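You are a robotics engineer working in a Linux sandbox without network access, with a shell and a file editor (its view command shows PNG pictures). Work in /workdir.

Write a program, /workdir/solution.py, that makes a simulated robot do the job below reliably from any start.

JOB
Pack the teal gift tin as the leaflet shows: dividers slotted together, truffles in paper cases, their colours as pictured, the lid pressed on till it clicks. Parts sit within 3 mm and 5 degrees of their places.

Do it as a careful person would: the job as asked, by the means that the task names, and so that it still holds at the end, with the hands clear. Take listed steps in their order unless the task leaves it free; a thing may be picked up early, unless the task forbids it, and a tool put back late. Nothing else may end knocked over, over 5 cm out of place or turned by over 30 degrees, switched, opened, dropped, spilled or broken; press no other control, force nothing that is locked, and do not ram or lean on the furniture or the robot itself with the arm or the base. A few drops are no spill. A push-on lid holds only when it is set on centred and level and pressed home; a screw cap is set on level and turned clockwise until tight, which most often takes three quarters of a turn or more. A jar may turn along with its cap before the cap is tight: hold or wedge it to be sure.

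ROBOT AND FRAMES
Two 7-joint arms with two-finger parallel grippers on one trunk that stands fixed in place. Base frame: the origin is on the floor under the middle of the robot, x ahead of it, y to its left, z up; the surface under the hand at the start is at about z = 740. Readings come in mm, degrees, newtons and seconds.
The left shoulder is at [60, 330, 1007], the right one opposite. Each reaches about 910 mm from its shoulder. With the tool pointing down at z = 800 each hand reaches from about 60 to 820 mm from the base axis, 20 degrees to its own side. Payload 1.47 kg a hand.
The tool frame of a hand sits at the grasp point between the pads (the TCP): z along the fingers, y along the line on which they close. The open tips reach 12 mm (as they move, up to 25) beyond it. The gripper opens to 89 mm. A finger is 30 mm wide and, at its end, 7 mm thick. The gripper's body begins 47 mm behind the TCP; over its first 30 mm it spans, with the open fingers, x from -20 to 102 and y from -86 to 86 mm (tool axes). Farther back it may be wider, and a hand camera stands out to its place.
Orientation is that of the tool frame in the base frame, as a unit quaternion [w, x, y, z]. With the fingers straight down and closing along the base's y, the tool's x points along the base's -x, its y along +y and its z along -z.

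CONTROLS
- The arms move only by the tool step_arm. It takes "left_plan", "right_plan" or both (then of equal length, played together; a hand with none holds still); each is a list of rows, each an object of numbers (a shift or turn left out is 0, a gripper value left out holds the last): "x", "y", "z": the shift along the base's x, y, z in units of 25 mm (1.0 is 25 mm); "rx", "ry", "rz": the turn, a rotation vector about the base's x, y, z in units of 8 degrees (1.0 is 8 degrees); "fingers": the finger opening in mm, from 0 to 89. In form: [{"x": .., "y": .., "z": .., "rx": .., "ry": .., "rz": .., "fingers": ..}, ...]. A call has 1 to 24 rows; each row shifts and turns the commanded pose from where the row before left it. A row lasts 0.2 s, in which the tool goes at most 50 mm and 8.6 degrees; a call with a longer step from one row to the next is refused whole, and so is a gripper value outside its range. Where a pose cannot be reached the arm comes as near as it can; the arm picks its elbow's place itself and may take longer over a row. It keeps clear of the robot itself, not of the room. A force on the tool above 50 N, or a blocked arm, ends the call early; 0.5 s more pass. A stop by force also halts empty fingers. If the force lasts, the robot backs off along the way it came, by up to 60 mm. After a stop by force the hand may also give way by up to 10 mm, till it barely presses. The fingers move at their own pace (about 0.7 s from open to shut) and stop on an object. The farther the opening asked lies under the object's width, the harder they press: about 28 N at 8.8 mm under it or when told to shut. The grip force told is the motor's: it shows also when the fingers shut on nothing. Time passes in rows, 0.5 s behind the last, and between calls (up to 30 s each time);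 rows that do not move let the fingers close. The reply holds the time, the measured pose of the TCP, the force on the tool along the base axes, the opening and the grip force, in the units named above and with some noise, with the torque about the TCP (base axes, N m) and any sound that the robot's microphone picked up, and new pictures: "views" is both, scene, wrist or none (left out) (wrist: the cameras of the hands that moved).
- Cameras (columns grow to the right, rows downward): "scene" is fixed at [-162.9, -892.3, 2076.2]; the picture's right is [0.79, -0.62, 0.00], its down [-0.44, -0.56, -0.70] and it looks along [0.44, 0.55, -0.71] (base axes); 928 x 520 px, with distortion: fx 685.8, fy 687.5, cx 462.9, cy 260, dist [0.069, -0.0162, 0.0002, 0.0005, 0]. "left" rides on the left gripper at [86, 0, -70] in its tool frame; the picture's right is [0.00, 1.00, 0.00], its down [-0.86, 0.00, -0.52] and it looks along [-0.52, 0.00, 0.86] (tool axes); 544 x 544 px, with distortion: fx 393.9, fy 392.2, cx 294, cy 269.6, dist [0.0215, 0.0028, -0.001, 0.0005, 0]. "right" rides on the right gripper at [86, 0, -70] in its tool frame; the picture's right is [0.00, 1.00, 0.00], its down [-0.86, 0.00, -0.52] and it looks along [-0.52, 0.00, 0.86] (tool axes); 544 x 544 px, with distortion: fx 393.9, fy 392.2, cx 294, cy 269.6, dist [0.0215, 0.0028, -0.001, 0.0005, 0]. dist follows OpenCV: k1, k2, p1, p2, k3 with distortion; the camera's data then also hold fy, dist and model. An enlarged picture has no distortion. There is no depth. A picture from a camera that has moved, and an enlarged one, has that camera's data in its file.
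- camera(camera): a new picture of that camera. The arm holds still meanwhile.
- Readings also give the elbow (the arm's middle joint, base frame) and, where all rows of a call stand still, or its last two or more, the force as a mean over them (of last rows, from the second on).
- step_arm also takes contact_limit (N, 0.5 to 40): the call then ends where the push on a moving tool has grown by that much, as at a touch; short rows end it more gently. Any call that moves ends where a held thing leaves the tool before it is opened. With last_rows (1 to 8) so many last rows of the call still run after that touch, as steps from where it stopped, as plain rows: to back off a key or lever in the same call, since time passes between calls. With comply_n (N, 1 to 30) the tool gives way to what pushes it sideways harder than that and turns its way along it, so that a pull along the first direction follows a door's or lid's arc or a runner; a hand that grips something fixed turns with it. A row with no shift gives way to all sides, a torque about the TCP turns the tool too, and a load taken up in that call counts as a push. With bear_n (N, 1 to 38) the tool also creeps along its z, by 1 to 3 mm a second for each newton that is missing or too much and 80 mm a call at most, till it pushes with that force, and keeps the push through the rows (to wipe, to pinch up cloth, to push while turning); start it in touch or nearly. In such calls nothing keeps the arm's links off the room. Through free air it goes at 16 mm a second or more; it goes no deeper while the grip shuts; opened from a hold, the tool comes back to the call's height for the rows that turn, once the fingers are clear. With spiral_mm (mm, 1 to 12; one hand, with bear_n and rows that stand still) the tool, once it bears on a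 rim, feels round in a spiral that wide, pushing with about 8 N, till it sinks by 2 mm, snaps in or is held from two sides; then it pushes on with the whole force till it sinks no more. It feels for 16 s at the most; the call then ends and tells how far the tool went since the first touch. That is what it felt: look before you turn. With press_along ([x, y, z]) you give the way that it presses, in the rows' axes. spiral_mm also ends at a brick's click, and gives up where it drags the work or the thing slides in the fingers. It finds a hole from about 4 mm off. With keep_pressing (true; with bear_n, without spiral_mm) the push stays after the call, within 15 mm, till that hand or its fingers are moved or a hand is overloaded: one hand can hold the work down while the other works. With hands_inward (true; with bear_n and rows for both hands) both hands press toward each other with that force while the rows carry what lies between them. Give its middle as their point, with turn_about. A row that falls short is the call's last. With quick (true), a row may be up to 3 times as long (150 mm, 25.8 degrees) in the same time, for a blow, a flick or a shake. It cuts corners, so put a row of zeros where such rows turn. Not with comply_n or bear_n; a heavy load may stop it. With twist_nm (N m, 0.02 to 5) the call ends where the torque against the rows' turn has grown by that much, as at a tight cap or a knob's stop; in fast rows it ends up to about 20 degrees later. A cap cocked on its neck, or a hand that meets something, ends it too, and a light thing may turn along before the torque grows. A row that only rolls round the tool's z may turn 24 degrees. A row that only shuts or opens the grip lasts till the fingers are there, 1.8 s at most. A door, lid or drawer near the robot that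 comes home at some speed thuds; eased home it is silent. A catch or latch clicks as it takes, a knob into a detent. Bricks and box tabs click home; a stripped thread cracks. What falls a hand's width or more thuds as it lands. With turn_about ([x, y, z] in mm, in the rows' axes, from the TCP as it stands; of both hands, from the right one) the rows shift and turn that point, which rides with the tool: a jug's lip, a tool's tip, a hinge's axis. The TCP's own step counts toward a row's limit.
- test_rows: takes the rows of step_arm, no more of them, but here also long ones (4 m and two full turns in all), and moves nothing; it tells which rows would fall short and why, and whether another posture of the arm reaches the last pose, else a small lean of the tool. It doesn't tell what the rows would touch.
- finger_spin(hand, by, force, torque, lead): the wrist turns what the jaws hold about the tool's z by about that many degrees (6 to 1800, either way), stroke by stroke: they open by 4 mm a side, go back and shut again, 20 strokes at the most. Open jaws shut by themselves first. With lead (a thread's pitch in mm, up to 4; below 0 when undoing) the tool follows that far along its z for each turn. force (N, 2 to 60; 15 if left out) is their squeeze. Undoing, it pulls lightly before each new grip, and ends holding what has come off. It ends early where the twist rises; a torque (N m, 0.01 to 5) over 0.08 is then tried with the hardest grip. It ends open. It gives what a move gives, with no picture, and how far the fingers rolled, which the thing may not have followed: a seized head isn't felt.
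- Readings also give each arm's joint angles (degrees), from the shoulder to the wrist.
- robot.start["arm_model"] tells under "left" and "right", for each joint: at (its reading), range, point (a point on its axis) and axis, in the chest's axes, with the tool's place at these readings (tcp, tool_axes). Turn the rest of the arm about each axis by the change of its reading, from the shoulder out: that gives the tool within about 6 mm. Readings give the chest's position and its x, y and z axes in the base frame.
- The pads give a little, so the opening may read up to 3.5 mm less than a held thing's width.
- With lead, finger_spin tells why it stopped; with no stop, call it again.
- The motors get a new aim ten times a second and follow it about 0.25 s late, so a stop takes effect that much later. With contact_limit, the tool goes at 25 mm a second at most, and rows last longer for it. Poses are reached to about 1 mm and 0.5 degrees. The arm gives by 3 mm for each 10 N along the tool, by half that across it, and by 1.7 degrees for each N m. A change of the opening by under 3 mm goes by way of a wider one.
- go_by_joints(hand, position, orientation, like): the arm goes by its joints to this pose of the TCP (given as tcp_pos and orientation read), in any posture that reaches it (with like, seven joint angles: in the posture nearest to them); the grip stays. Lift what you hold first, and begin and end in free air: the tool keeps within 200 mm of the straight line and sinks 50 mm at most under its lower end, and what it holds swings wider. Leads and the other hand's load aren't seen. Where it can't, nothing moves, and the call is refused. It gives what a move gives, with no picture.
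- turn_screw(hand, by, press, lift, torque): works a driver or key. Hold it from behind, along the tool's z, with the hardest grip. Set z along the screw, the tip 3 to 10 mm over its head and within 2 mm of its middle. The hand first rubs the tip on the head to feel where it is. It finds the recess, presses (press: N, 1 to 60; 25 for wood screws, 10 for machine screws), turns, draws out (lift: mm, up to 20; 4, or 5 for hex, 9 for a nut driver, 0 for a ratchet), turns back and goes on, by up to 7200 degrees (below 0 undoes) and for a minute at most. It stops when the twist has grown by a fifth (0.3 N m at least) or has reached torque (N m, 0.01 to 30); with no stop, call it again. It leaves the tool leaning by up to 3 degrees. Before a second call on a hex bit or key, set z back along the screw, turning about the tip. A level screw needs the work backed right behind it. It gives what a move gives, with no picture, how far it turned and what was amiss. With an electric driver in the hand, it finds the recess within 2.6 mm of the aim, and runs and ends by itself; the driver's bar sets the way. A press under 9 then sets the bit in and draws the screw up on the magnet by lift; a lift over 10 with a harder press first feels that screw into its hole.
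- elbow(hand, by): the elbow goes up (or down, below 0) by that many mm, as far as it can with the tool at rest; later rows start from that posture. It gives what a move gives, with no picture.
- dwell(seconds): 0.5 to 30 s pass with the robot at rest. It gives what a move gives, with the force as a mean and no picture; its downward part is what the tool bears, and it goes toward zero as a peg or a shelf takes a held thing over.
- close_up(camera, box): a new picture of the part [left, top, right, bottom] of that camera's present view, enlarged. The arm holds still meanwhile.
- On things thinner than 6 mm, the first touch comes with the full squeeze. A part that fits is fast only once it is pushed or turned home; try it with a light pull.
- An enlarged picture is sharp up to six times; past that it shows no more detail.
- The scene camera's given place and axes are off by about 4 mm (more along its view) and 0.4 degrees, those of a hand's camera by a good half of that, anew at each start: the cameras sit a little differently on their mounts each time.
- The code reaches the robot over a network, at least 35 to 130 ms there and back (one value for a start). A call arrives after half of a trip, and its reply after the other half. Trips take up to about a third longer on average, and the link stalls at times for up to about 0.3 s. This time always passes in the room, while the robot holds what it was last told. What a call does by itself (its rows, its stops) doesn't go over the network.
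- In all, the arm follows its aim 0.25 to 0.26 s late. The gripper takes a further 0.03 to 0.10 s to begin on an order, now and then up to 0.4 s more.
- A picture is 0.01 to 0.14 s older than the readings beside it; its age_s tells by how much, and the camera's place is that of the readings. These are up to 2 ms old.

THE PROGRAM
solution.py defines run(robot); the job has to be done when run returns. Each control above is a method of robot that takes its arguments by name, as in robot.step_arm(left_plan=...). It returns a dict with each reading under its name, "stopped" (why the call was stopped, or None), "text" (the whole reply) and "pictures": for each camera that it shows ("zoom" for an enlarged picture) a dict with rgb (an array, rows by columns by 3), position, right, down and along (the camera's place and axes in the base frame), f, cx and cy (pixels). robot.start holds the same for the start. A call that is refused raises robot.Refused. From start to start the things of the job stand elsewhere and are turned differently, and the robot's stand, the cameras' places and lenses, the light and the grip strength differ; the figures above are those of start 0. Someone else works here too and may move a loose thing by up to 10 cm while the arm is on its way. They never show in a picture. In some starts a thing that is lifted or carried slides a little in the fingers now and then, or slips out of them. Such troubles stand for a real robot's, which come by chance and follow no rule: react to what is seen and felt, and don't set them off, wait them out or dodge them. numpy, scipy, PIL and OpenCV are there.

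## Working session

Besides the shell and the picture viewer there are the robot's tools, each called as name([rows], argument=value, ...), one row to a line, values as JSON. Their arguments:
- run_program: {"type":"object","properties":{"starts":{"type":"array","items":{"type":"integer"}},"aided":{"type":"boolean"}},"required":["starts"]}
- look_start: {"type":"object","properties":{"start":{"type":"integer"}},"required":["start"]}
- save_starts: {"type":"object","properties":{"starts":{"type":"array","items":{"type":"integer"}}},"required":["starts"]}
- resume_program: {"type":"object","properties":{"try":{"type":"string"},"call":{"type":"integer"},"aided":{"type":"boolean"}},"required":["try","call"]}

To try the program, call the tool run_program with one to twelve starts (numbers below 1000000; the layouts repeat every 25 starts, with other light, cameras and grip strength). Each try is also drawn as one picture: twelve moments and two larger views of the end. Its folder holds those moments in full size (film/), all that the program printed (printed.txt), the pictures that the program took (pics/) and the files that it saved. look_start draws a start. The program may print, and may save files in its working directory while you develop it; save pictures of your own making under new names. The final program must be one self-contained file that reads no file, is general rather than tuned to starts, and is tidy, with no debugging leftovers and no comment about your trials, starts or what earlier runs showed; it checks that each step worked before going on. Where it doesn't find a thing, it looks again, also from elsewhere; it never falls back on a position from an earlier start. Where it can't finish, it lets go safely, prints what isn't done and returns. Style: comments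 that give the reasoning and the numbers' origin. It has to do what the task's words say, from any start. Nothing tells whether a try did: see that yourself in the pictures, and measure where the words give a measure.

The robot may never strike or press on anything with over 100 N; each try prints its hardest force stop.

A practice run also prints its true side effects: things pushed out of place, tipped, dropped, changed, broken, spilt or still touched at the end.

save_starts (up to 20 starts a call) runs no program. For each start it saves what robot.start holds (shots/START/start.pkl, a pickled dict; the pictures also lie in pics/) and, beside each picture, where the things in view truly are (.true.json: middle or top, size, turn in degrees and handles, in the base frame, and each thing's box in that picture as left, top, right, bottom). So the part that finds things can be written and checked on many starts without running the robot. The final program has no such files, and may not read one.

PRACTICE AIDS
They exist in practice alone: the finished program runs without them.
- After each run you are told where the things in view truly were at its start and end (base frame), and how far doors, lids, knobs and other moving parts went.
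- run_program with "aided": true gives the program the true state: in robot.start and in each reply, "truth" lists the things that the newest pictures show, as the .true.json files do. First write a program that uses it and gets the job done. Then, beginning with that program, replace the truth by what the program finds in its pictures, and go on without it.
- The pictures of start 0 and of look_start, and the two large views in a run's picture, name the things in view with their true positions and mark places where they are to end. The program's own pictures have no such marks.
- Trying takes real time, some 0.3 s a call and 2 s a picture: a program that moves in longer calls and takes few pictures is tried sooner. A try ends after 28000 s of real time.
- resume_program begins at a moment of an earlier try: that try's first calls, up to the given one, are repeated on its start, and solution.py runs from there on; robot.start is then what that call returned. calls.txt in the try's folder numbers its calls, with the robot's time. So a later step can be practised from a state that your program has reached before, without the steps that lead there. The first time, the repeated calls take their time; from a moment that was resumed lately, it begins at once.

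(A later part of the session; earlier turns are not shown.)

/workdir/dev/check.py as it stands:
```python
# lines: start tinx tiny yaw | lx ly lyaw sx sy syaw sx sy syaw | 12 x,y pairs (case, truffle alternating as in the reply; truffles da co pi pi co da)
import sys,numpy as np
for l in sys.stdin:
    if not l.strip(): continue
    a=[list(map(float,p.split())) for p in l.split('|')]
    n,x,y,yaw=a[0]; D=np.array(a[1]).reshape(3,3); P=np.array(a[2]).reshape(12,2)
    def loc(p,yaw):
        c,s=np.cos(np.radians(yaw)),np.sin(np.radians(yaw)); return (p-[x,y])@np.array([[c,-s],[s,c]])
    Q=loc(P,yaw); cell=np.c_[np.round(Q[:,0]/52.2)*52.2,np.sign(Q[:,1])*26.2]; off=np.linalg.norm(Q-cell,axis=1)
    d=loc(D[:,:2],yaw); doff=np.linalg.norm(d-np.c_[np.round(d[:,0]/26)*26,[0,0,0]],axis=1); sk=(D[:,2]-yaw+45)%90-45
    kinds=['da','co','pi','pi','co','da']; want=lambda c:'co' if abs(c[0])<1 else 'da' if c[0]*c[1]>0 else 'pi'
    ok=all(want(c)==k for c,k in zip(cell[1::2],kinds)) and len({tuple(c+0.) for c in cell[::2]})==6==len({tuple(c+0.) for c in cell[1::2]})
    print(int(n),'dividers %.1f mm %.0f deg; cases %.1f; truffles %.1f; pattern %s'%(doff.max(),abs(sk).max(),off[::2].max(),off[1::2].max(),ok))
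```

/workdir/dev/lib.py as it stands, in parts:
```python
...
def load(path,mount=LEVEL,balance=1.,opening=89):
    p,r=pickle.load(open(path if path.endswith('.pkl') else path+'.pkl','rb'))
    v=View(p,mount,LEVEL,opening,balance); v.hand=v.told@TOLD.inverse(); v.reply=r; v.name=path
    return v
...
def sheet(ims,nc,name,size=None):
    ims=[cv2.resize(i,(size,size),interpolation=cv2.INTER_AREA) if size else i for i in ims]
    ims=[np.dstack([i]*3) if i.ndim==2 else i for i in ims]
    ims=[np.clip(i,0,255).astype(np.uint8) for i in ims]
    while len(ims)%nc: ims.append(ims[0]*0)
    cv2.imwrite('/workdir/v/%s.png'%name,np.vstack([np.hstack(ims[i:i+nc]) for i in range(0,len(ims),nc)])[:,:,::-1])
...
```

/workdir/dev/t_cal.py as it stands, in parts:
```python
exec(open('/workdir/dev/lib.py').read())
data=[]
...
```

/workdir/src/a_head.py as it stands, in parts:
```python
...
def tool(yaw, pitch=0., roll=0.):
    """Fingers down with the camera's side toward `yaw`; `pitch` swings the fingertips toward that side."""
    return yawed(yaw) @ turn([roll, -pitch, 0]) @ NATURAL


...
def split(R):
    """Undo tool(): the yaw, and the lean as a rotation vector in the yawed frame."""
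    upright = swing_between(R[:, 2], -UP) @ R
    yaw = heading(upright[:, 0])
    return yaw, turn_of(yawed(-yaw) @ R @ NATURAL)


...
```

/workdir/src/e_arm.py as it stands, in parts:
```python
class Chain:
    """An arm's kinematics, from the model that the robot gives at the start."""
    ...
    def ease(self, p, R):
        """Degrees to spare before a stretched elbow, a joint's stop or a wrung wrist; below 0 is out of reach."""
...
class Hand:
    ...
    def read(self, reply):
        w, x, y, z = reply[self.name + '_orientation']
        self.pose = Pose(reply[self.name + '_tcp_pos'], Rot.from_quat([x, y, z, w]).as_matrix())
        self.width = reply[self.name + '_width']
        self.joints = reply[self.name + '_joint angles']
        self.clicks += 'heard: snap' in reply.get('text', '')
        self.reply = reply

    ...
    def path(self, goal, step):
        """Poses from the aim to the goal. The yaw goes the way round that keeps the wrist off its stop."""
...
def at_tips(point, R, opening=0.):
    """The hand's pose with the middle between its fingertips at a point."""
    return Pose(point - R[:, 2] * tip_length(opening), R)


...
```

run_program(starts=[124,125,126,127,128,129,130,131,132,137,144,147])

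```text
start 124: the program ran to its end; ended at 1078 s after 681 calls; force stops 0; side effects: none; picture: runs/060_start124/film.png
truly, at the start (base frame, mm): gift tin middle [452.0, 36.0, 776.0], turned 63.0 degrees; long divider middle [745.0, 325.0, 771.0], turned -90.0 degrees; short divider middle [673.0, 325.0, 771.0], turned -90.0 degrees; short divider middle [709.0, 325.0, 771.0], turned -90.0 degrees; paper case middle [448.0, 322.0, 763.0], turned -123.0 degrees; dark truffle middle [664.0, -67.0, 774.0], turned -90.0 degrees; paper case middle [579.0, 171.0, 763.0], turned -107.0 degrees; coconut truffle middle [604.0, -67.0, 774.0], turned -40.0 degrees; paper case middle [595.0, 331.0, 763.0], turned -82.0 degrees; pistachio truffle middle [664.0, -183.0, 774.0], turned 10.0 degrees; paper case middle [618.0, 245.0, 763.0], turned -76.0 degrees; pistachio truffle middle [604.0, -125.0, 774.0], turned 60.0 degrees; paper case middle [547.0, 491.0, 763.0], turned 126.0 degrees; coconut truffle middle [604.0, -183.0, 774.0], turned 110.0 degrees; paper case middle [501.0, 187.0, 763.0], turned -136.0 degrees; dark truffle middle [664.0, -125.0, 774.0], turned 160.0 degrees
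truly, at the end (base frame, mm): gift tin middle [525.0, 35.0, 776.0], turned 62.0 degrees; long divider middle [525.0, 35.0, 773.0], turned -118.0 degrees; short divider middle [537.0, 58.0, 773.0], turned -28.0 degrees; short divider middle [513.0, 12.0, 773.0], turned -28.0 degrees; paper case middle [501.0, 47.0, 769.0], turned -126.0 degrees; dark truffle middle [523.0, -23.0, 777.0], turned -139.0 degrees; paper case middle [573.0, 69.0, 769.0], turned -104.0 degrees; coconut truffle middle [501.0, 48.0, 777.0], turned -97.0 degrees; paper case middle [524.0, -24.0, 769.0], turned -81.0 degrees; pistachio truffle middle [476.0, 2.0, 777.0], turned -19.0 degrees; paper case middle [527.0, 93.0, 769.0], turned -75.0 degrees; pistachio truffle middle [572.0, 69.0, 777.0], turned 7.0 degrees; paper case middle [548.0, 23.0, 769.0], turned 37.0 degrees; coconut truffle middle [546.0, 22.0, 777.0], turned 77.0 degrees; paper case middle [476.0, 1.0, 769.0], turned -136.0 degrees; dark truffle middle [526.0, 93.0, 777.0], turned 127.0 degrees
paper case 3: the fingers are empty
The tin is packed.

start 125: the program ran to its end; ended at 1458 s after 927 calls; force stops 0; side effects: none; picture: runs/060_start125/film.png
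truly, at the start (base frame, mm): gift tin middle [588.0, -62.0, 776.0], turned -179.0 degrees; long divider middle [795.0, 175.0, 771.0], turned -90.0 degrees; short divider middle [723.0, 175.0, 771.0], turned -90.0 degrees; short divider middle [759.0, 175.0, 771.0], turned -90.0 degrees; paper case middle [465.0, 100.0, 756.0], turned 130.0 degrees; dark truffle middle [714.0, -217.0, 774.0], turned -90.0 degrees; paper case middle [591.0, 116.0, 763.0], turned -127.0 degrees; coconut truffle middle [654.0, -217.0, 774.0], turned -40.0 degrees; paper case middle [519.0, 191.0, 763.0], turned 168.0 degrees; pistachio truffle middle [714.0, -333.0, 774.0], turned 10.0 degrees; paper case middle [860.0, 264.0, 757.0], turned -88.0 degrees; pistachio truffle middle [654.0, -275.0, 774.0], turned 60.0 degrees; paper case middle [517.0, 271.0, 763.0], turned 146.0 degrees; coconut truffle middle [654.0, -333.0, 774.0], turned 110.0 degrees; paper case middle [650.0, 337.0, 763.0], turned 91.0 degrees; dark truffle middle [714.0, -275.0, 774.0], turned 160.0 degrees
truly, at the end (base frame, mm): gift tin middle [572.0, -62.0, 776.0], turned 180.0 degrees; long divider middle [572.0, -62.0, 773.0], turned 0.0 degrees; short divider middle [546.0, -62.0, 773.0], turned -91.0 degrees; short divider middle [598.0, -62.0, 773.0], turned -90.0 degrees; paper case middle [519.0, -88.0, 769.0], turned -39.0 degrees; dark truffle middle [518.0, -88.0, 777.0], turned -13.0 degrees; paper case middle [570.0, -89.0, 769.0], turned -126.0 degrees; coconut truffle middle [571.0, -36.0, 777.0], turned 39.0 degrees; paper case middle [624.0, -35.0, 769.0], turned 171.0 degrees; pistachio truffle middle [519.0, -36.0, 777.0], turned 40.0 degrees; paper case middle [624.0, -89.0, 769.0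], turned -104.0 degrees; pistachio truffle middle [623.0, -89.0, 777.0], turned 144.0 degrees; paper case middle [572.0, -35.0, 769.0], turned 143.0 degrees; coconut truffle middle [571.0, -89.0, 777.0], turned -168.0 degrees; paper case middle [519.0, -36.0, 769.0], turned 90.0 degrees; dark truffle middle [624.0, -36.0, 777.0], turned -117.0 degrees
the long divider: the fingers are empty
the first short divider: the fingers are empty
paper case 4: the fingers are empty
truffle 5 (coconut): the fingers missed the truffle
The tin is packed.

start 126: the program ran to its end; ended at 1087 s after 675 calls; force stops 0; side effects: none; picture: runs/060_start126/film.png
truly, at the start (base frame, mm): gift tin middle [590.0, -65.0, 776.0], turned 20.0 degrees; long divider middle [836.0, 161.0, 771.0], turned -89.0 degrees; short divider middle [764.0, 160.0, 771.0], turned -89.0 degrees; short divider middle [800.0, 160.0, 771.0], turned -89.0 degrees; paper case middle [613.0, 236.0, 763.0], turned -110.0 degrees; dark truffle middle [761.0, -233.0, 774.0], turned -89.0 degrees; paper case middle [629.0, 78.0, 763.0], turned 4.0 degrees; coconut truffle middle [701.0, -233.0, 774.0], turned -39.0 degrees; paper case middle [727.0, 306.0, 763.0], turned 166.0 degrees; pistachio truffle middle [762.0, -349.0, 774.0], turned 11.0 degrees; paper case middle [612.0, 314.0, 763.0], turned 62.0 degrees; pistachio truffle middle [702.0, -291.0, 774.0], turned 61.0 degrees; paper case middle [546.0, 157.0, 763.0], turned 139.0 degrees; coconut truffle middle [702.0, -349.0, 774.0], turned 111.0 degrees; paper case middle [534.0, 68.0, 763.0], turned -43.0 degrees; dark truffle middle [762.0, -291.0, 774.0], turned 161.0 degrees
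truly, at the end (base frame, mm): gift tin middle [616.0, -31.0, 776.0], turned 69.0 degrees; long divider middle [616.0, -32.0, 773.0], turned -111.0 degrees; short divider middle [625.0, -8.0, 773.0], turned -21.0 degrees; short divider middle [607.0, -56.0, 773.0], turned -21.0 degrees; paper case middle [611.0, 27.0, 769.0], turned -102.0 degrees; dark truffle middle [610.0, 27.0, 777.0], turned -120.0 degrees; paper case middle [659.0, 8.0, 769.0], turned 8.0 degrees; coconut truffle middle [591.0, -22.0, 777.0], turned -67.0 degrees; paper case middle [591.0, -22.0, 769.0], turned 161.0 degrees; pistachio truffle middle [572.0, -70.0, 777.0], turned 37.0 degrees; paper case middle [573.0, -70.0, 769.0], turned 61.0 degrees; pistachio truffle middle [659.0, 8.0, 777.0], turned 37.0 degrees; paper case middle [641.0, -41.0, 769.0], turned 135.0 degrees; coconut truffle middle [640.0, -41.0, 777.0], turned 88.0 degrees; paper case middle [622.0, -89.0, 769.0], turned -45.0 degrees; dark truffle middle [621.0, -90.0, 777.0], turned 135.0 degrees
The tin is packed.

start 127: the program ran to its end; ended at 956 s after 606 calls; force stops 0; side effects: none; picture: runs/060_start127/film.png
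truly, at the start (base frame, mm): gift tin middle [503.0, 33.0, 775.0], turned 89.0 degrees; long divider middle [795.0, 325.0, 771.0], turned -90.0 degrees; short divider middle [723.0, 325.0, 771.0], turned -90.0 degrees; short divider middle [759.0, 325.0, 771.0], turned -90.0 degrees; paper case middle [630.0, 459.0, 763.0], turned 75.0 degrees; dark truffle middle [714.0, -67.0, 774.0], turned -90.0 degrees; paper case middle [542.0, 286.0, 763.0], turned 56.0 degrees; coconut truffle middle [654.0, -67.0, 774.0], turned -40.0 degrees; paper case middle [565.0, 185.0, 763.0], turned -84.0 degrees; pistachio truffle middle [714.0, -183.0, 774.0], turned 10.0 degrees; paper case middle [681.0, 236.0, 763.0], turned 81.0 degrees; pistachio truffle middle [654.0, -125.0, 774.0], turned 60.0 degrees; paper case middle [701.0, 431.0, 763.0], turned -46.0 degrees; coconut truffle middle [654.0, -183.0, 774.0], turned 110.0 degrees; paper case middle [501.0, 185.0, 763.0], turned 42.0 degrees; dark truffle middle [714.0, -125.0, 774.0], turned 160.0 degrees
truly, at the end (base frame, mm): gift tin middle [543.0, 33.0, 776.0], turned 89.0 degrees; long divider middle [543.0, 33.0, 773.0], turned -91.0 degrees; short divider middle [544.0, 59.0, 773.0], turned -1.0 degrees; short divider middle [543.0, 7.0, 773.0], turned -1.0 degrees; paper case middle [517.0, 86.0, 769.0], turned 73.0 degrees; dark truffle middle [518.0, 86.0, 777.0], turned -109.0 degrees; paper case middle [516.0, 33.0, 769.0], turned 59.0 degrees; coconut truffle middle [569.0, 32.0, 777.0], turned -67.0 degrees; paper case middle [569.0, 85.0, 769.0], turned -81.0 degrees; pistachio truffle middle [515.0, -19.0, 777.0], turned 0.0 degrees; paper case middle [569.0, 32.0, 769.0], turned 76.0 degrees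; pistachio truffle middle [569.0, 84.0, 777.0], turned 36.0 degrees; paper case middle [567.0, -20.0, 769.0], turned -45.0 degrees; coconut truffle middle [517.0, 33.0, 777.0], turned 96.0 degrees; paper case middle [515.0, -19.0, 769.0], turned 40.0 degrees; dark truffle middle [568.0, -20.0, 777.0], turned 156.0 degrees
The tin is packed.

start 128: the program ran to its end; ended at 1224 s after 785 calls; force stops 0; side effects: none; picture: runs/060_start128/film.png
truly, at the start (base frame, mm): gift tin middle [481.0, -78.0, 776.0], turned -83.0 degrees; long divider middle [745.0, 275.0, 771.0], turned -90.0 degrees; short divider middle [673.0, 275.0, 771.0], turned -90.0 degrees; short divider middle [709.0, 275.0, 771.0], turned -90.0 degrees; paper case middle [538.0, 143.0, 763.0], turned 72.0 degrees; dark truffle middle [664.0, -117.0, 774.0], turned -90.0 degrees; paper case middle [814.0, 326.0, 749.0], turned 90.0 degrees; coconut truffle middle [604.0, -117.0, 774.0], turned -40.0 degrees; paper case middle [581.0, 340.0, 763.0], turned 145.0 degrees; pistachio truffle middle [664.0, -233.0, 774.0], turned 10.0 degrees; paper case middle [679.0, 410.0, 763.0], turned 89.0 degrees; pistachio truffle middle [604.0, -175.0, 774.0], turned 60.0 degrees; paper case middle [563.0, 427.0, 763.0], turned -179.0 degrees; coconut truffle middle [604.0, -233.0, 774.0], turned 110.0 degrees; paper case middle [456.0, 401.0, 763.0], turned -150.0 degrees; dark truffle middle [664.0, -175.0, 774.0], turned 160.0 degrees
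truly, at the end (base frame, mm): gift tin middle [491.0, -5.0, 776.0], turned -93.0 degrees; long divider middle [492.0, -5.0, 773.0], turned -93.0 degrees; short divider middle [491.0, -31.0, 773.0], turned -3.0 degrees; short divider middle [493.0, 21.0, 773.0], turned -3.0 degrees; paper case middle [515.0, -59.0, 769.0], turned 68.0 degrees; dark truffle middle [514.0, -58.0, 777.0], turned -110.0 degrees; paper case middle [522.0, 46.0, 769.0], turned 81.0 degrees; coconut truffle middle [465.0, -2.0, 777.0], turned -78.0 degrees; paper case middle [469.0, 49.0, 769.0], turned 141.0 degrees; pistachio truffle middle [462.0, -55.0, 777.0], turned -4.0 degrees; paper case middle [462.0, -56.0, 769.0], turned 88.0 degrees; pistachio truffle middle [521.0, 46.0, 777.0], turned 38.0 degrees; paper case middle [466.0, -3.0, 769.0], turned 177.0 degrees; coconut truffle middle [517.0, -5.0, 777.0], turned 99.0 degrees; paper case middle [517.0, -6.0, 769.0], turned -147.0 degrees; dark truffle middle [470.0, 50.0, 777.0], turned 140.0 degrees
The tin is packed.

start 129: the program ran to its end; ended at 1051 s after 674 calls; force stops 0; side effects: none; picture: runs/060_start129/film.png
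truly, at the start (base frame, mm): gift tin middle [503.0, 9.0, 776.0], turned -65.0 degrees; long divider middle [745.0, 225.0, 771.0], turned -90.0 degrees; short divider middle [673.0, 225.0, 771.0], turned -90.0 degrees; short divider middle [709.0, 225.0, 771.0], turned -90.0 degrees; paper case middle [568.0, 152.0, 763.0], turned 164.0 degrees; dark truffle middle [664.0, -167.0, 774.0], turned -90.0 degrees; paper case middle [601.0, 254.0, 763.0], turned -159.0 degrees; coconut truffle middle [604.0, -167.0, 774.0], turned -40.0 degrees; paper case middle [529.0, 326.0, 763.0], turned -27.0 degrees; pistachio truffle middle [664.0, -283.0, 774.0], turned 10.0 degrees; paper case middle [684.0, 358.0, 763.0], turned 89.0 degrees; pistachio truffle middle [604.0, -225.0, 774.0], turned 60.0 degrees; paper case middle [616.0, 387.0, 763.0], turned 125.0 degrees; coconut truffle middle [604.0, -283.0, 774.0], turned 110.0 degrees; paper case middle [455.0, 239.0, 763.0], turned -39.0 degrees; dark truffle middle [664.0, -225.0, 774.0], turned 160.0 degrees
truly, at the end (base frame, mm): gift tin middle [522.0, 10.0, 776.0], turned -66.0 degrees; long divider middle [522.0, 10.0, 773.0], turned -65.0 degrees; short divider middle [511.0, 33.0, 773.0], turned 24.0 degrees; short divider middle [533.0, -13.0, 773.0], turned 24.0 degrees; paper case middle [520.0, -48.0, 769.0], turned 78.0 degrees; dark truffle middle [476.0, 47.0, 777.0], turned -84.0 degrees; paper case middle [498.0, -1.0, 769.0], turned 115.0 degrees; coconut truffle middle [546.0, 21.0, 777.0], turned -33.0 degrees; paper case middle [568.0, -26.0, 769.0], turned -116.0 degrees; pistachio truffle middle [519.0, -48.0, 777.0], turned 25.0 degrees; paper case middle [524.0, 69.0, 769.0], turned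 1.0 degrees; pistachio truffle middle [524.0, 67.0, 777.0], turned 72.0 degrees; paper case middle [545.0, 21.0, 769.0], turned 36.0 degrees; coconut truffle middle [498.0, -2.0, 777.0], turned 136.0 degrees; paper case middle [476.0, 47.0, 769.0], turned -132.0 degrees; dark truffle middle [568.0, -27.0, 777.0], turned 171.0 degrees
The tin is packed.

start 130: the program ran to its end; ended at 972 s after 629 calls; force stops 0; side effects: none; picture: runs/060_start130/film.png
truly, at the start (base frame, mm): gift tin middle [485.0, 139.0, 775.0], turned -1.0 degrees; long divider middle [795.0, 325.0, 771.0], turned -90.0 degrees; short divider middle [723.0, 325.0, 771.0], turned -90.0 degrees; short divider middle [759.0, 325.0, 771.0], turned -90.0 degrees; paper case middle [493.0, 354.0, 763.0], turned 77.0 degrees; dark truffle middle [714.0, -67.0, 774.0], turned -90.0 degrees; paper case middle [648.0, 164.0, 763.0], turned 150.0 degrees; coconut truffle middle [654.0, -67.0, 774.0], turned -40.0 degrees; paper case middle [664.0, 487.0, 763.0], turned -164.0 degrees; pistachio truffle middle [714.0, -183.0, 774.0], turned 10.0 degrees; paper case middle [873.0, 364.0, 749.0], turned -98.0 degrees; pistachio truffle middle [654.0, -125.0, 774.0], turned 60.0 degrees; paper case middle [611.0, 235.0, 763.0], turned 9.0 degrees; coconut truffle middle [654.0, -183.0, 774.0], turned 110.0 degrees; paper case middle [516.0, 266.0, 763.0], turned 47.0 degrees; dark truffle middle [714.0, -125.0, 774.0], turned 160.0 degrees
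truly, at the end (base frame, mm): gift tin middle [566.0, 85.0, 776.0], turned -2.0 degrees; long divider middle [567.0, 85.0, 773.0], turned -1.0 degrees; short divider middle [540.0, 86.0, 773.0], turned -91.0 degrees; short divider middle [592.0, 84.0, 773.0], turned -92.0 degrees; paper case middle [566.0, 58.0, 769.0], turned 70.0 degrees; dark truffle middle [714.0, -67.0, 774.0], turned -90.0 degrees; paper case middle [514.0, 112.0, 769.0], turned 148.0 degrees; coconut truffle middle [654.0, -67.0, 774.0], turned -40.0 degrees; paper case middle [619.0, 110.0, 769.0], turned -166.0 degrees; pistachio truffle middle [714.0, -183.0, 774.0], turned 10.0 degrees; paper case middle [950.0, 379.0, 749.0], turned -99.0 degrees; pistachio truffle middle [654.0, -125.0, 774.0], turned 60.0 degrees; paper case middle [567.0, 111.0, 769.0], turned 4.0 degrees; coconut truffle middle [654.0, -183.0, 774.0], turned 110.0 degrees; paper case middle [514.0, 60.0, 769.0], turned 46.0 degrees; dark truffle middle [714.0, -125.0, 774.0], turned 160.0 degrees
paper case 6: no paper case is to be seen
paper case 6: no paper case is to be seen
Stopped: paper case 6 did not work out. Not done: paper case 6, truffle 1 (pistachio), truffle 2 (coconut), truffle 3 (dark), truffle 4 (dark), truffle 5 (coconut), truffle 6 (pistachio), the lid

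start 131: the program ran to its end; ended at 1166 s after 780 calls; force stops 0; side effects: none; picture: runs/060_start131/film.png
truly, at the start (base frame, mm): gift tin middle [509.0, 5.0, 775.0], turned -31.0 degrees; long divider middle [795.0, 175.0, 771.0], turned -90.0 degrees; short divider middle [723.0, 175.0, 771.0], turned -90.0 degrees; short divider middle [759.0, 175.0, 771.0], turned -90.0 degrees; paper case middle [575.0, 164.0, 763.0], turned 72.0 degrees; dark truffle middle [714.0, -217.0, 774.0], turned -90.0 degrees; paper case middle [691.0, 326.0, 763.0], turned 32.0 degrees; coconut truffle middle [654.0, -217.0, 774.0], turned -40.0 degrees; paper case middle [518.0, 261.0, 763.0], turned 89.0 degrees; pistachio truffle middle [714.0, -333.0, 774.0], turned 10.0 degrees; paper case middle [519.0, -167.0, 763.0], turned 147.0 degrees; pistachio truffle middle [654.0, -275.0, 774.0], turned 60.0 degrees; paper case middle [655.0, -9.0, 763.0], turned 97.0 degrees; coconut truffle middle [654.0, -333.0, 774.0], turned 110.0 degrees; paper case middle [756.0, 264.0, 763.0], turned 7.0 degrees; dark truffle middle [714.0, -275.0, 774.0], turned 160.0 degrees
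truly, at the end (base frame, mm): gift tin middle [582.0, -53.0, 776.0], turned -41.0 degrees; long divider middle [583.0, -53.0, 773.0], turned -41.0 degrees; short divider middle [563.0, -35.0, 773.0], turned 49.0 degrees; short divider middle [603.0, -69.0, 773.0], turned 49.0 degrees; paper case middle [565.0, -73.0, 769.0], turned 69.0 degrees; dark truffle middle [525.0, -38.0, 777.0], turned -53.0 degrees; paper case middle [639.0, -66.0, 769.0], turned 30.0 degrees; coconut truffle middle [600.0, -32.0, 777.0], turned 0.0 degrees; paper case middle [525.0, -39.0, 769.0], turned 92.0 degrees; pistachio truffle middle [605.0, -107.0, 777.0], turned 57.0 degrees; paper case middle [605.0, -106.0, 769.0], turned 145.0 degrees; pistachio truffle middle [561.0, 0.0, 777.0], turned 104.0 degrees; paper case middle [560.0, 1.0, 769.0], turned 100.0 degrees; coconut truffle middle [564.0, -73.0, 777.0], turned 156.0 degrees; paper case middle [599.0, -33.0, 769.0], turned -2.0 degrees; dark truffle middle [640.0, -66.0, 777.0], turned -158.0 degrees
the second short divider: the left hand did not get to [725. 198. 859.]
The tin is packed.

start 132: the program ran to its end; ended at 1199 s after 733 calls; force stops 0; side effects: none; picture: runs/060_start132/film.png
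truly, at the start (base frame, mm): gift tin middle [531.0, 186.0, 776.0], turned -2.0 degrees; long divider middle [745.0, 375.0, 771.0], turned -90.0 degrees; short divider middle [673.0, 375.0, 771.0], turned -90.0 degrees; short divider middle [709.0, 375.0, 771.0], turned -90.0 degrees; paper case middle [482.0, 453.0, 763.0], turned 63.0 degrees; dark truffle middle [664.0, -17.0, 774.0], turned -90.0 degrees; paper case middle [419.0, 351.0, 757.0], turned -82.0 degrees; coconut truffle middle [604.0, -17.0, 774.0], turned -40.0 degrees; paper case middle [567.0, 458.0, 763.0], turned -166.0 degrees; pistachio truffle middle [664.0, -133.0, 774.0], turned 10.0 degrees; paper case middle [505.0, 531.0, 763.0], turned 172.0 degrees; pistachio truffle middle [604.0, -75.0, 774.0], turned 60.0 degrees; paper case middle [807.0, 415.0, 756.0], turned -75.0 degrees; coconut truffle middle [604.0, -133.0, 774.0], turned 110.0 degrees; paper case middle [641.0, 487.0, 763.0], turned 112.0 degrees; dark truffle middle [664.0, -75.0, 774.0], turned 160.0 degrees
truly, at the end (base frame, mm): gift tin middle [522.0, 122.0, 776.0], turned -2.0 degrees; long divider middle [522.0, 122.0, 773.0], turned 178.0 degrees; short divider middle [496.0, 123.0, 773.0], turned -93.0 degrees; short divider middle [548.0, 121.0, 773.0], turned 88.0 degrees; paper case middle [522.0, 149.0, 769.0], turned 65.0 degrees; dark truffle middle [469.0, 98.0, 777.0], turned -28.0 degrees; paper case middle [572.0, 94.0, 769.0], turned -52.0 degrees; coconut truffle middle [522.0, 149.0, 777.0], turned 14.0 degrees; paper case middle [468.0, 97.0, 769.0], turned -164.0 degrees; pistachio truffle middle [471.0, 151.0, 777.0], turned 81.0 degrees; paper case middle [575.0, 147.0, 769.0], turned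 169.0 degrees; pistachio truffle middle [572.0, 94.0, 777.0], turned 124.0 degrees; paper case middle [521.0, 95.0, 769.0], turned -70.0 degrees; coconut truffle middle [521.0, 96.0, 777.0], turned -166.0 degrees; paper case middle [471.0, 151.0, 769.0], turned 110.0 degrees; dark truffle middle [576.0, 146.0, 777.0], turned -122.0 degrees
the lid: the fingers missed the knob
The tin is packed.

start 137: the program ran to its end; ended at 1047 s after 652 calls; force stops 0; side effects: none; picture: runs/060_start137/film.png
truly, at the start (base frame, mm): gift tin middle [480.0, 116.0, 775.0], turned 175.0 degrees; long divider middle [745.0, 275.0, 771.0], turned -90.0 degrees; short divider middle [673.0, 275.0, 771.0], turned -90.0 degrees; short divider middle [709.0, 275.0, 771.0], turned -90.0 degrees; paper case middle [600.0, 373.0, 763.0], turned 174.0 degrees; dark truffle middle [664.0, -117.0, 774.0], turned -90.0 degrees; paper case middle [518.0, -14.0, 763.0], turned -72.0 degrees; coconut truffle middle [604.0, -117.0, 774.0], turned -40.0 degrees; paper case middle [592.0, 220.0, 763.0], turned -145.0 degrees; pistachio truffle middle [664.0, -233.0, 774.0], turned 10.0 degrees; paper case middle [809.0, 356.0, 756.0], turned -131.0 degrees; pistachio truffle middle [604.0, -175.0, 774.0], turned 60.0 degrees; paper case middle [415.0, 323.0, 757.0], turned -101.0 degrees; coconut truffle middle [604.0, -233.0, 774.0], turned 110.0 degrees; paper case middle [454.0, 236.0, 763.0], turned 180.0 degrees; dark truffle middle [664.0, -175.0, 774.0], turned 160.0 degrees
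truly, at the end (base frame, mm): gift tin middle [519.0, 119.0, 776.0], turned 115.0 degrees; long divider middle [520.0, 118.0, 773.0], turned -65.0 degrees; short divider middle [508.0, 142.0, 773.0], turned 25.0 degrees; short divider middle [530.0, 95.0, 773.0], turned 25.0 degrees; paper case middle [566.0, 83.0, 769.0], turned 81.0 degrees; dark truffle middle [474.0, 155.0, 777.0], turned -80.0 degrees; paper case middle [521.0, 177.0, 769.0], turned 20.0 degrees; coconut truffle middle [496.0, 108.0, 777.0], turned -39.0 degrees; paper case middle [544.0, 129.0, 769.0], turned 121.0 degrees; pistachio truffle middle [517.0, 61.0, 777.0], turned 23.0 degrees; paper case middle [495.0, 107.0, 769.0], turned 106.0 degrees; pistachio truffle middle [521.0, 177.0, 777.0], turned 65.0 degrees; paper case middle [517.0, 60.0, 769.0], turned 152.0 degrees; coconut truffle middle [543.0, 130.0, 777.0], turned 127.0 degrees; paper case middle [473.0, 155.0, 769.0], turned 88.0 degrees; dark truffle middle [565.0, 83.0, 777.0], turned -175.0 degrees
The tin is packed.

start 144: the program ran to its end; ended at 1044 s after 673 calls; force stops 0; side effects: none; picture: runs/060_start144/film.png
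truly, at the start (base frame, mm): gift tin middle [539.0, 110.0, 776.0], turned -90.0 degrees; long divider middle [745.0, 325.0, 771.0], turned -90.0 degrees; short divider middle [673.0, 325.0, 771.0], turned -90.0 degrees; short divider middle [709.0, 325.0, 771.0], turned -90.0 degrees; paper case middle [594.0, 333.0, 763.0], turned -15.0 degrees; dark truffle middle [664.0, -67.0, 774.0], turned -90.0 degrees; paper case middle [436.0, 365.0, 763.0], turned -57.0 degrees; coconut truffle middle [604.0, -67.0, 774.0], turned -40.0 degrees; paper case middle [532.0, 478.0, 763.0], turned -136.0 degrees; pistachio truffle middle [664.0, -183.0, 774.0], turned 10.0 degrees; paper case middle [792.0, 354.0, 763.0], turned -89.0 degrees; pistachio truffle middle [604.0, -125.0, 774.0], turned 60.0 degrees; paper case middle [418.0, 284.0, 757.0], turned -99.0 degrees; coconut truffle middle [604.0, -183.0, 774.0], turned 110.0 degrees; paper case middle [552.0, 397.0, 763.0], turned 20.0 degrees; dark truffle middle [664.0, -125.0, 774.0], turned 160.0 degrees
truly, at the end (base frame, mm): gift tin middle [539.0, 110.0, 776.0], turned -90.0 degrees; long divider middle [539.0, 110.0, 773.0], turned 90.0 degrees; short divider middle [539.0, 137.0, 773.0], turned -1.0 degrees; short divider middle [539.0, 85.0, 773.0], turned 0.0 degrees; paper case middle [513.0, 163.0, 769.0], turned -13.0 degrees; dark truffle middle [513.0, 163.0, 777.0], turned -110.0 degrees; paper case middle [513.0, 111.0, 769.0], turned -59.0 degrees; coconut truffle middle [565.0, 110.0, 777.0], turned -69.0 degrees; paper case middle [565.0, 59.0, 769.0], turned -141.0 degrees; pistachio truffle middle [565.0, 162.0, 777.0], turned 1.0 degrees; paper case middle [566.0, 111.0, 769.0],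 turned -101.0 degrees; pistachio truffle middle [513.0, 58.0, 777.0], turned 36.0 degrees; paper case middle [513.0, 59.0, 769.0], turned -142.0 degrees; coconut truffle middle [512.0, 111.0, 777.0], turned 105.0 degrees; paper case middle [565.0, 162.0, 769.0], turned 20.0 degrees; dark truffle middle [565.0, 60.0, 777.0], turned 154.0 degrees
The tin is packed.

start 147: the program ran to its end; ended at 964 s after 619 calls; force stops 0; side effects: none; picture: runs/060_start147/film.png
truly, at the start (base frame, mm): gift tin middle [529.0, 101.0, 776.0], turned 49.0 degrees; long divider middle [795.0, 325.0, 771.0], turned -90.0 degrees; short divider middle [723.0, 325.0, 771.0], turned -90.0 degrees; short divider middle [759.0, 325.0, 771.0], turned -90.0 degrees; paper case middle [754.0, 237.0, 763.0], turned -176.0 degrees; dark truffle middle [714.0, -67.0, 774.0], turned -90.0 degrees; paper case middle [651.0, 272.0, 763.0], turned 11.0 degrees; coconut truffle middle [654.0, -67.0, 774.0], turned -40.0 degrees; paper case middle [563.0, 240.0, 763.0], turned -7.0 degrees; pistachio truffle middle [714.0, -183.0, 774.0], turned 10.0 degrees; paper case middle [646.0, 380.0, 763.0], turned -100.0 degrees; pistachio truffle middle [654.0, -125.0, 774.0], turned 60.0 degrees; paper case middle [488.0, 410.0, 763.0], turned 123.0 degrees; coconut truffle middle [654.0, -183.0, 774.0], turned 110.0 degrees; paper case middle [560.0, 455.0, 763.0], turned 87.0 degrees; dark truffle middle [714.0, -125.0, 774.0], turned 160.0 degrees
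truly, at the end (base frame, mm): gift tin middle [546.0, 95.0, 776.0], turned 87.0 degrees; long divider middle [547.0, 94.0, 773.0], turned -93.0 degrees; short divider middle [546.0, 69.0, 773.0], turned -3.0 degrees; short divider middle [548.0, 120.0, 773.0], turned 178.0 degrees; paper case middle [520.0, 96.0, 769.0], turned -168.0 degrees; dark truffle middle [523.0, 148.0, 777.0], turned -130.0 degrees; paper case middle [573.0, 92.0, 769.0], turned 22.0 degrees; coconut truffle middle [572.0, 93.0, 777.0], turned -69.0 degrees; paper case middle [518.0, 44.0, 769.0], turned 0.0 degrees; pistachio truffle middle [517.0, 44.0, 777.0], turned -1.0 degrees; paper case middle [522.0, 147.0, 769.0], turned -88.0 degrees; pistachio truffle middle [574.0, 146.0, 777.0], turned 35.0 degrees; paper case middle [570.0, 41.0, 769.0], turned 134.0 degrees; coconut truffle middle [520.0, 97.0, 777.0], turned 96.0 degrees; paper case middle [574.0, 145.0, 769.0], turned 102.0 degrees; dark truffle middle [570.0, 42.0, 777.0], turned 146.0 degrees
The tin is packed.
```

```bash
cd /workdir; python3 dev/check.py <<'E'
124 525 35 62|525 35 -118 537 58 -28 513 12 -28|501 47 523 -23 573 69 501 48 524 -24 476 2 527 93 572 69 548 23 546 22 476 1 526 93
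125 572 -62 180|572 -62 0 546 -62 -91 598 -62 -90|519 -88 518 -88 570 -89 571 -36 624 -35 519 -36 624 -89 623 -89 572 -35 571 -89 519 -36 624 -36
126 616 -31 69|616 -32 -111 625 -8 -21 607 -56 -21|611 27 610 27 659 8 591 -22 591 -22 572 -70 573 -70 659 8 641 -41 640 -41 622 -89 621 -90
127 543 33 89|543 33 -91 544 59 -1 543 7 -1|517 86 518 86 516 33 569 32 569 85 515 -19 569 32 569 84 567 -20 517 33 515 -19 568 -20
128 491 -5 -93|492 -5 -93 491 -31 -3 493 21 -3|515 -59 514 -58 522 46 465 -2 469 49 462 -55 462 -56 521 46 466 -3 517 -5 517 -6 470 50
129 522 10 -66|522 10 -65 511 33 24 533 -13 24|520 -48 476 47 498 -1 546 21 568 -26 519 -48 524 69 524 67 545 21 498 -2 476 47 568 -27
131 582 -53 -41|583 -53 -41 563 -35 49 603 -69 49|565 -73 525 -38 639 -66 600 -32 525 -39 605 -107 605 -106 561 0 560 1 564 -73 599 -33 640 -66
132 522 122 -2|522 122 178 496 123 -93 548 121 88|522 149 469 98 572 94 522 149 468 97 471 151 575 147 572 94 521 95 521 96 471 151 576 146
137 519 119 115|520 118 -65 508 142 25 530 95 25|566 83 474 155 521 177 496 108 544 129 517 61 495 107 521 177 517 60 543 130 473 155 565 83
144 539 110 -90|539 110 90 539 137 -1 539 85 0|513 163 513 163 513 111 565 110 565 59 565 162 566 111 513 58 513 59 512 111 565 162 565 60
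147 546 95 87|547 94 -93 546 69 -3 548 120 178|520 96 523 148 573 92 572 93 518 44 517 44 522 147 574 146 570 41 520 97 574 145 570 42
E
cat > /tmp/s.py <<'E'
exec(open('/workdir/dev/lib.py').read())
ims=[]
for r in sorted(glob.glob('/workdir/runs/060_*')):
    im=cv2.imread(sorted(glob.glob(r+'/pics/*_zoom.png'),key=lambda f:int(os.path.basename(f).split('_')[0]))[-1])[:,:,::-1].copy(); cv2.putText(im,r[-3:],(5,30),0,1,(255,255,0),2); ims.append(im)
sheet(ims,4,'a',330)
E
rm -f v/a.png; python3 /tmp/s.py
```

```text
124 dividers 0.2 mm 0 deg; cases 1.4; truffles 2.2; pattern True
125 dividers 0.0 mm 1 deg; cases 2.2; truffles 1.8; pattern True
126 dividers 1.3 mm 0 deg; cases 0.8; truffles 1.2; pattern True
127 dividers 0.5 mm 0 deg; cases 1.3; truffles 1.3; pattern True
128 dividers 1.4 mm 0 deg; cases 2.1; truffles 2.9; pattern True
129 dividers 0.9 mm 1 deg; cases 1.3; truffles 1.5; pattern True
131 dividers 1.7 mm 0 deg; cases 1.5; truffles 2.0; pattern True
132 dividers 0.1 mm 1 deg; cases 1.3; truffles 1.3; pattern True
137 dividers 1.4 mm 0 deg; cases 1.7; truffles 0.8; pattern True
144 dividers 1.0 mm 1 deg; cases 1.3; truffles 2.2; pattern True
147 dividers 1.4 mm 1 deg; cases 1.8; truffles 0.9; pattern True
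```

View /workdir/v/a.png

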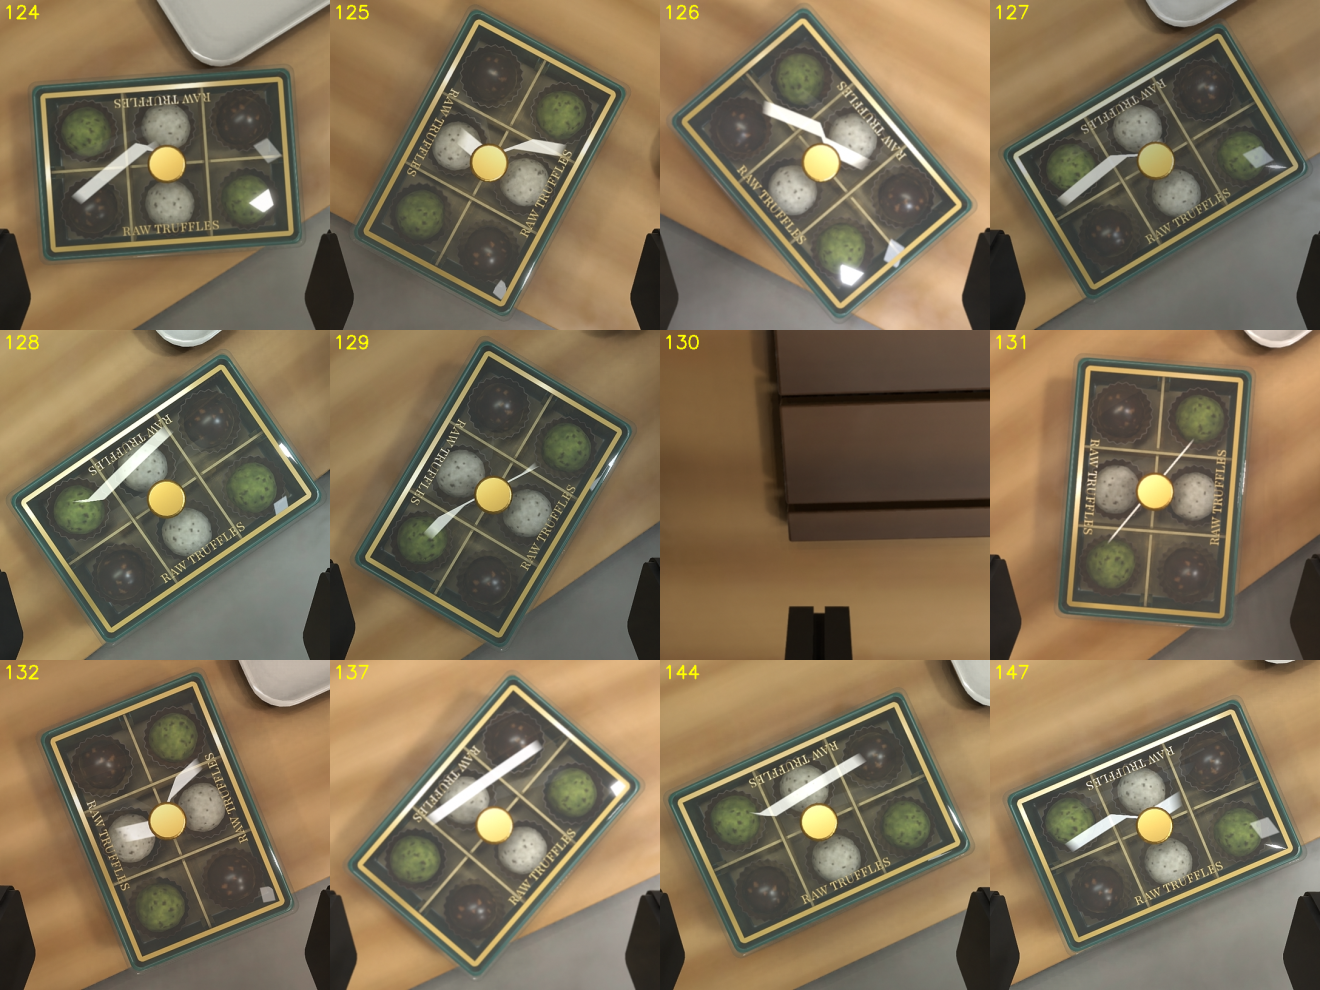

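View /workdir/runs/060_start130/film.png

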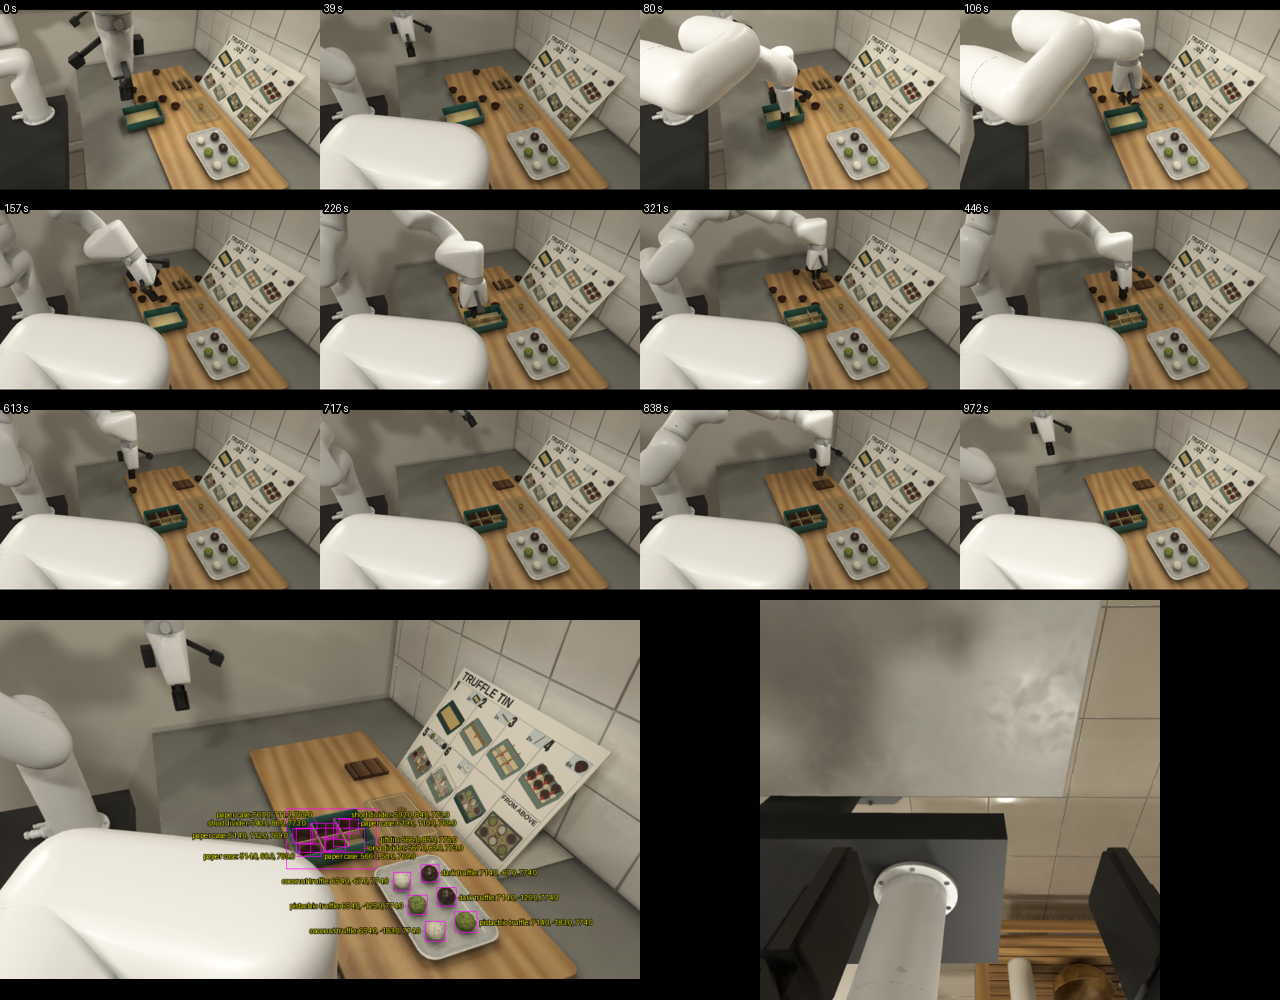

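```bash
cd /workdir; cat src/h_cases.py; cat > /tmp/s.py <<'E'
exec(open('/workdir/dev/lib.py').read())
S=pickle.load(open('/workdir/shots/5/start.pkl','rb'))
c=Chain(S['arm_model']['left'],np.array(S['chest position']))
for pitch in range(30,85,5):
    out=[]
    for m in (0,-4):
        r=next((r for r in range(1000,600,-2) if c.ease(*(lambda g:(g.p,g.R))(at_tips(np.array([60+r,330,750.]),tool(0,pitch))))>m),None); out.append(r)
    print(pitch,out)
E
python3 /tmp/s.py
```

```text
def upright_tool(hand, table, p, pitch=0.):
    """Tool axes in line with the tin, so that the fingers clear a cell's sides, most outward first."""
    return [tool(yaw, pitch) for yaw in hand.outward(p, table.tin.yaw + np.arange(0, 360, 90))]


def holds_case(view):
    """A case is too light to be felt, but its inside shows black round the fingers: a grey level of 10, else over 40."""
    points = [[x, y, 21] for x, y in ((6, -16), (12, -13), (18, 0), (12, 13), (6, 16), (0, 0), (8, 0))]
    return view.at(light, view.hand.out(points)).mean() < light(25, 25, 25)


class Case:
    """A step: a paper case goes into a cell. There is no room round it, so the fingers spread inside it."""

    DEPTH = 15.5                            # fingertips over its foot; at 13 mm even shut fingers may wedge in the cone
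    SPREAD = 14.                            # they meet the wall at an opening of about 8 mm, and then flex
    DROP = 3.5                              # let go on the floor, a case is dragged along by one finger in its pleats

    def __init__(self, table, name, cell):
        self.table, self.name, self.cell = table, name, cell
        self.case, self.limit, self.filling = None, 1.4, None

    @property
    def seat(self):
        return self.table.tin.out(self.cell)

    def done(self, view):
        seat, self.case = self.seat, None
        self.filling = spot_filling(view, seat) if self.table.truffles_begun else None
        if self.filling:
            return True
        if view.at(brown, seat + circle(17, 12)[:, :3]).mean() > 0.3:
            self.case, _ = fit_case([view], seat + CASE_HEIGHT / 2 * UP, seat[2:])
        if self.case is not None and self.case.tilt < 1 and np.linalg.norm((self.case.p - seat)[:2]) < self.limit:
            self.limit = max(self.limit, 2.1)
            return True
        return False

    def work(self):
        if self.case is None:
            self.put(self.take())
        elif self.case.tilt < 1:
            self.centre(self.table.station(self.table.busy))
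        else:
            raise Trouble('a case lies tipped in its cell')

    def examine(self, p):
        """One picture settles an upright case; for a tipped one a second is taken from the side."""
        table = self.table
        hand = table.station(table.left if table.left.distance(p) < table.left.span else table.nearest(p)[0])
        hover = raised(at_tips(p, upright_tool(hand, table, p)[0]))
        if hand.reaches(hover):
            hand.travel(hover, fingers=0)
            views = [hand.look(p, 55)]
        else:
            views = [hand.look_down(p, 230, 55)]
        for _, middle in spot_cases(views[0], p, 20)[:1]:
            case, share = fit_case(views, middle)
            if case.tilt > 1 or share < 0.7:
                views.append(hand.look_down(middle, 230, 45, aside=50))
                case, share = fit_case(views, middle)
            if share > 0.5:
                return hand, case

    def take(self):
        for _ in range(4):
            hand, case = self.table.find('paper case', spot_cases, self.examine)
            grasp = at_tips(case.p + self.DEPTH * UP, upright_tool(hand, self.table, case.p)[0])
            if case.tilt < 1 and hand.reaches(grasp, raised(grasp)):
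                self.spread(hand, grasp)
                hand.lift(0)
                return hand
            self.fetch(hand, case)
        raise Trouble('the case will not stand up')

    def spread(self, hand, grasp):
        hand.travel(raised(grasp), fingers=0)
        if hand.approach(grasp, CASE_HEIGHT - self.DEPTH + 3, touch=2) > 2.5:
            raise Trouble('the fingers met the rim')
        hand.grip(self.SPREAD)

    def fetch(self, hand, case):
        """Take a far or tipped case by its rim from outside and stand it on the board.

        The hand pitches about the line between the pads: from 55 degrees with the camera on top to -15, where
        the camera nears the table. A case left within 45 degrees of upright falls on its foot.
        """
        axis, rim = case.R[:, 2], case.out([0, 0, CASE_HEIGHT - 1])
        lying = 25 < case.tilt < 155
        floor = self.table.ground(rim)
        options = []
        for yaw in (heading(-axis), heading(axis)) if lying else (hand.chain.azimuth(rim),):
            lean = np.degrees(np.arctan2(axis @ yawed(yaw)[:, 0], axis[2])) if case.tilt < 155 else -180
            for pitch in range(0, 56, 5):
                R, after = tool(yaw, pitch), np.clip(pitch + lean, -15, 55)
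                tips = rim + 7 * R[:, 2]
                tips[2] = max(tips[2], floor + 2 + 16 * np.sin(np.radians(pitch)))
                grasp = at_tips(tips, R, 40)
                if hand.reaches(grasp, raised(grasp), grasp.shifted(25 * UP)):
                    options.append((abs(lean - after + pitch) + 0.6 * pitch, grasp, yaw, after))
        if not options:
            raise Trouble('a case is out of reach')
        _, grasp, yaw, after = min(options, key=lambda option: option[0])
        spot = self.table.free_spot(hand, rim)
        hand.travel(raised(grasp), fingers=56)
        if hand.approach(grasp, 22, touch=2) > 6:
            raise Trouble('the fingers did not get round the case')
        next((opening for opening in (38, 35, 32, 29) if hand.grip(opening) > opening + 0.8), None)
        held = hand.pose.inverse() @ case
        hand.lift(54)
        down = Pose([0, 0, 0], tool(hand.chain.azimuth(spot), after))
        outline = (down @ held).out(np.vstack([circle(CASE_FOOT), circle(CASE_RIM, CASE_HEIGHT)])[:, :3])
        down = down.shifted(spot - np.r_[outline.mean(0)[:2], outline[:, 2].min() - 1])
        hand.travel(raised(down))
        hand.approach(down, touch=1.5)
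        hand.release()
        self.table.leads.setdefault('paper case', []).insert(0, (1., spot + 10 * UP))

    def put(self, hand):
        self.table.carry_round(hand, self.cell, upright_tool(hand, self.table, self.seat)[0])
        for _ in range(4):
            R = upright_tool(hand, self.table, self.seat)[0]
            hand.travel(raised(at_tips(self.seat, R)))
            steady, view = self.table.follow_tin(hand)
            hand.check(holds_case(view))
            if steady:
                R = upright_tool(hand, self.table, self.seat)[0]
                if hand.approach(at_tips(self.seat + (self.DEPTH + self.DROP) * UP, R), 5, touch=2) < 4:
                    self.let_go(hand)
                    return
        raise Trouble('the case will not go in')

    def let_go(self, hand):
        """A case may stay wedged on one finger. Till its sides show in the cell, push it off with the other one."""
        low = hand.aim
        sides = Pose(self.seat, yawed(low.yaw)).out([[x, y, 12] for x in (0, 3, 6) for y in (-16.5, 16.5)])
        hand.release(0)
        for opening in (8, 11, 8, self.SPREAD):
            hand.rise()
            if hand.look(self.seat, 40).at(brown, sides).mean() > 0.1:
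                return
            hand.approach(low.shifted(-self.DROP * UP), touch=2)
            hand.grip(opening)
            hand.release(0)

    def centre(self, hand):
        self.limit += 0.3
        off = self.case.p - self.seat
        R = upright_tool(hand, self.table, self.seat)[0]
        hand.travel(raised(at_tips(self.seat + off, R)), fingers=0)
        if self.table.follow_tin(hand)[0]:
            self.spread(hand, at_tips(self.seat + off + self.DEPTH * UP, R))
            hand.shift(self.DROP * UP)
            hand.approach(at_tips(self.seat + (self.DEPTH + self.DROP) * UP, R), 0, touch=2)
            self.let_go(hand)
30 [846, 846]
35 [860, 860]
40 [872, 872]
45 [880, 882]
50 [888, 888]
55 [890, 892]
60 [892, 892]
65 [888, 890]
70 [882, 884]
75 [874, 874]
80 [860, 862]
```

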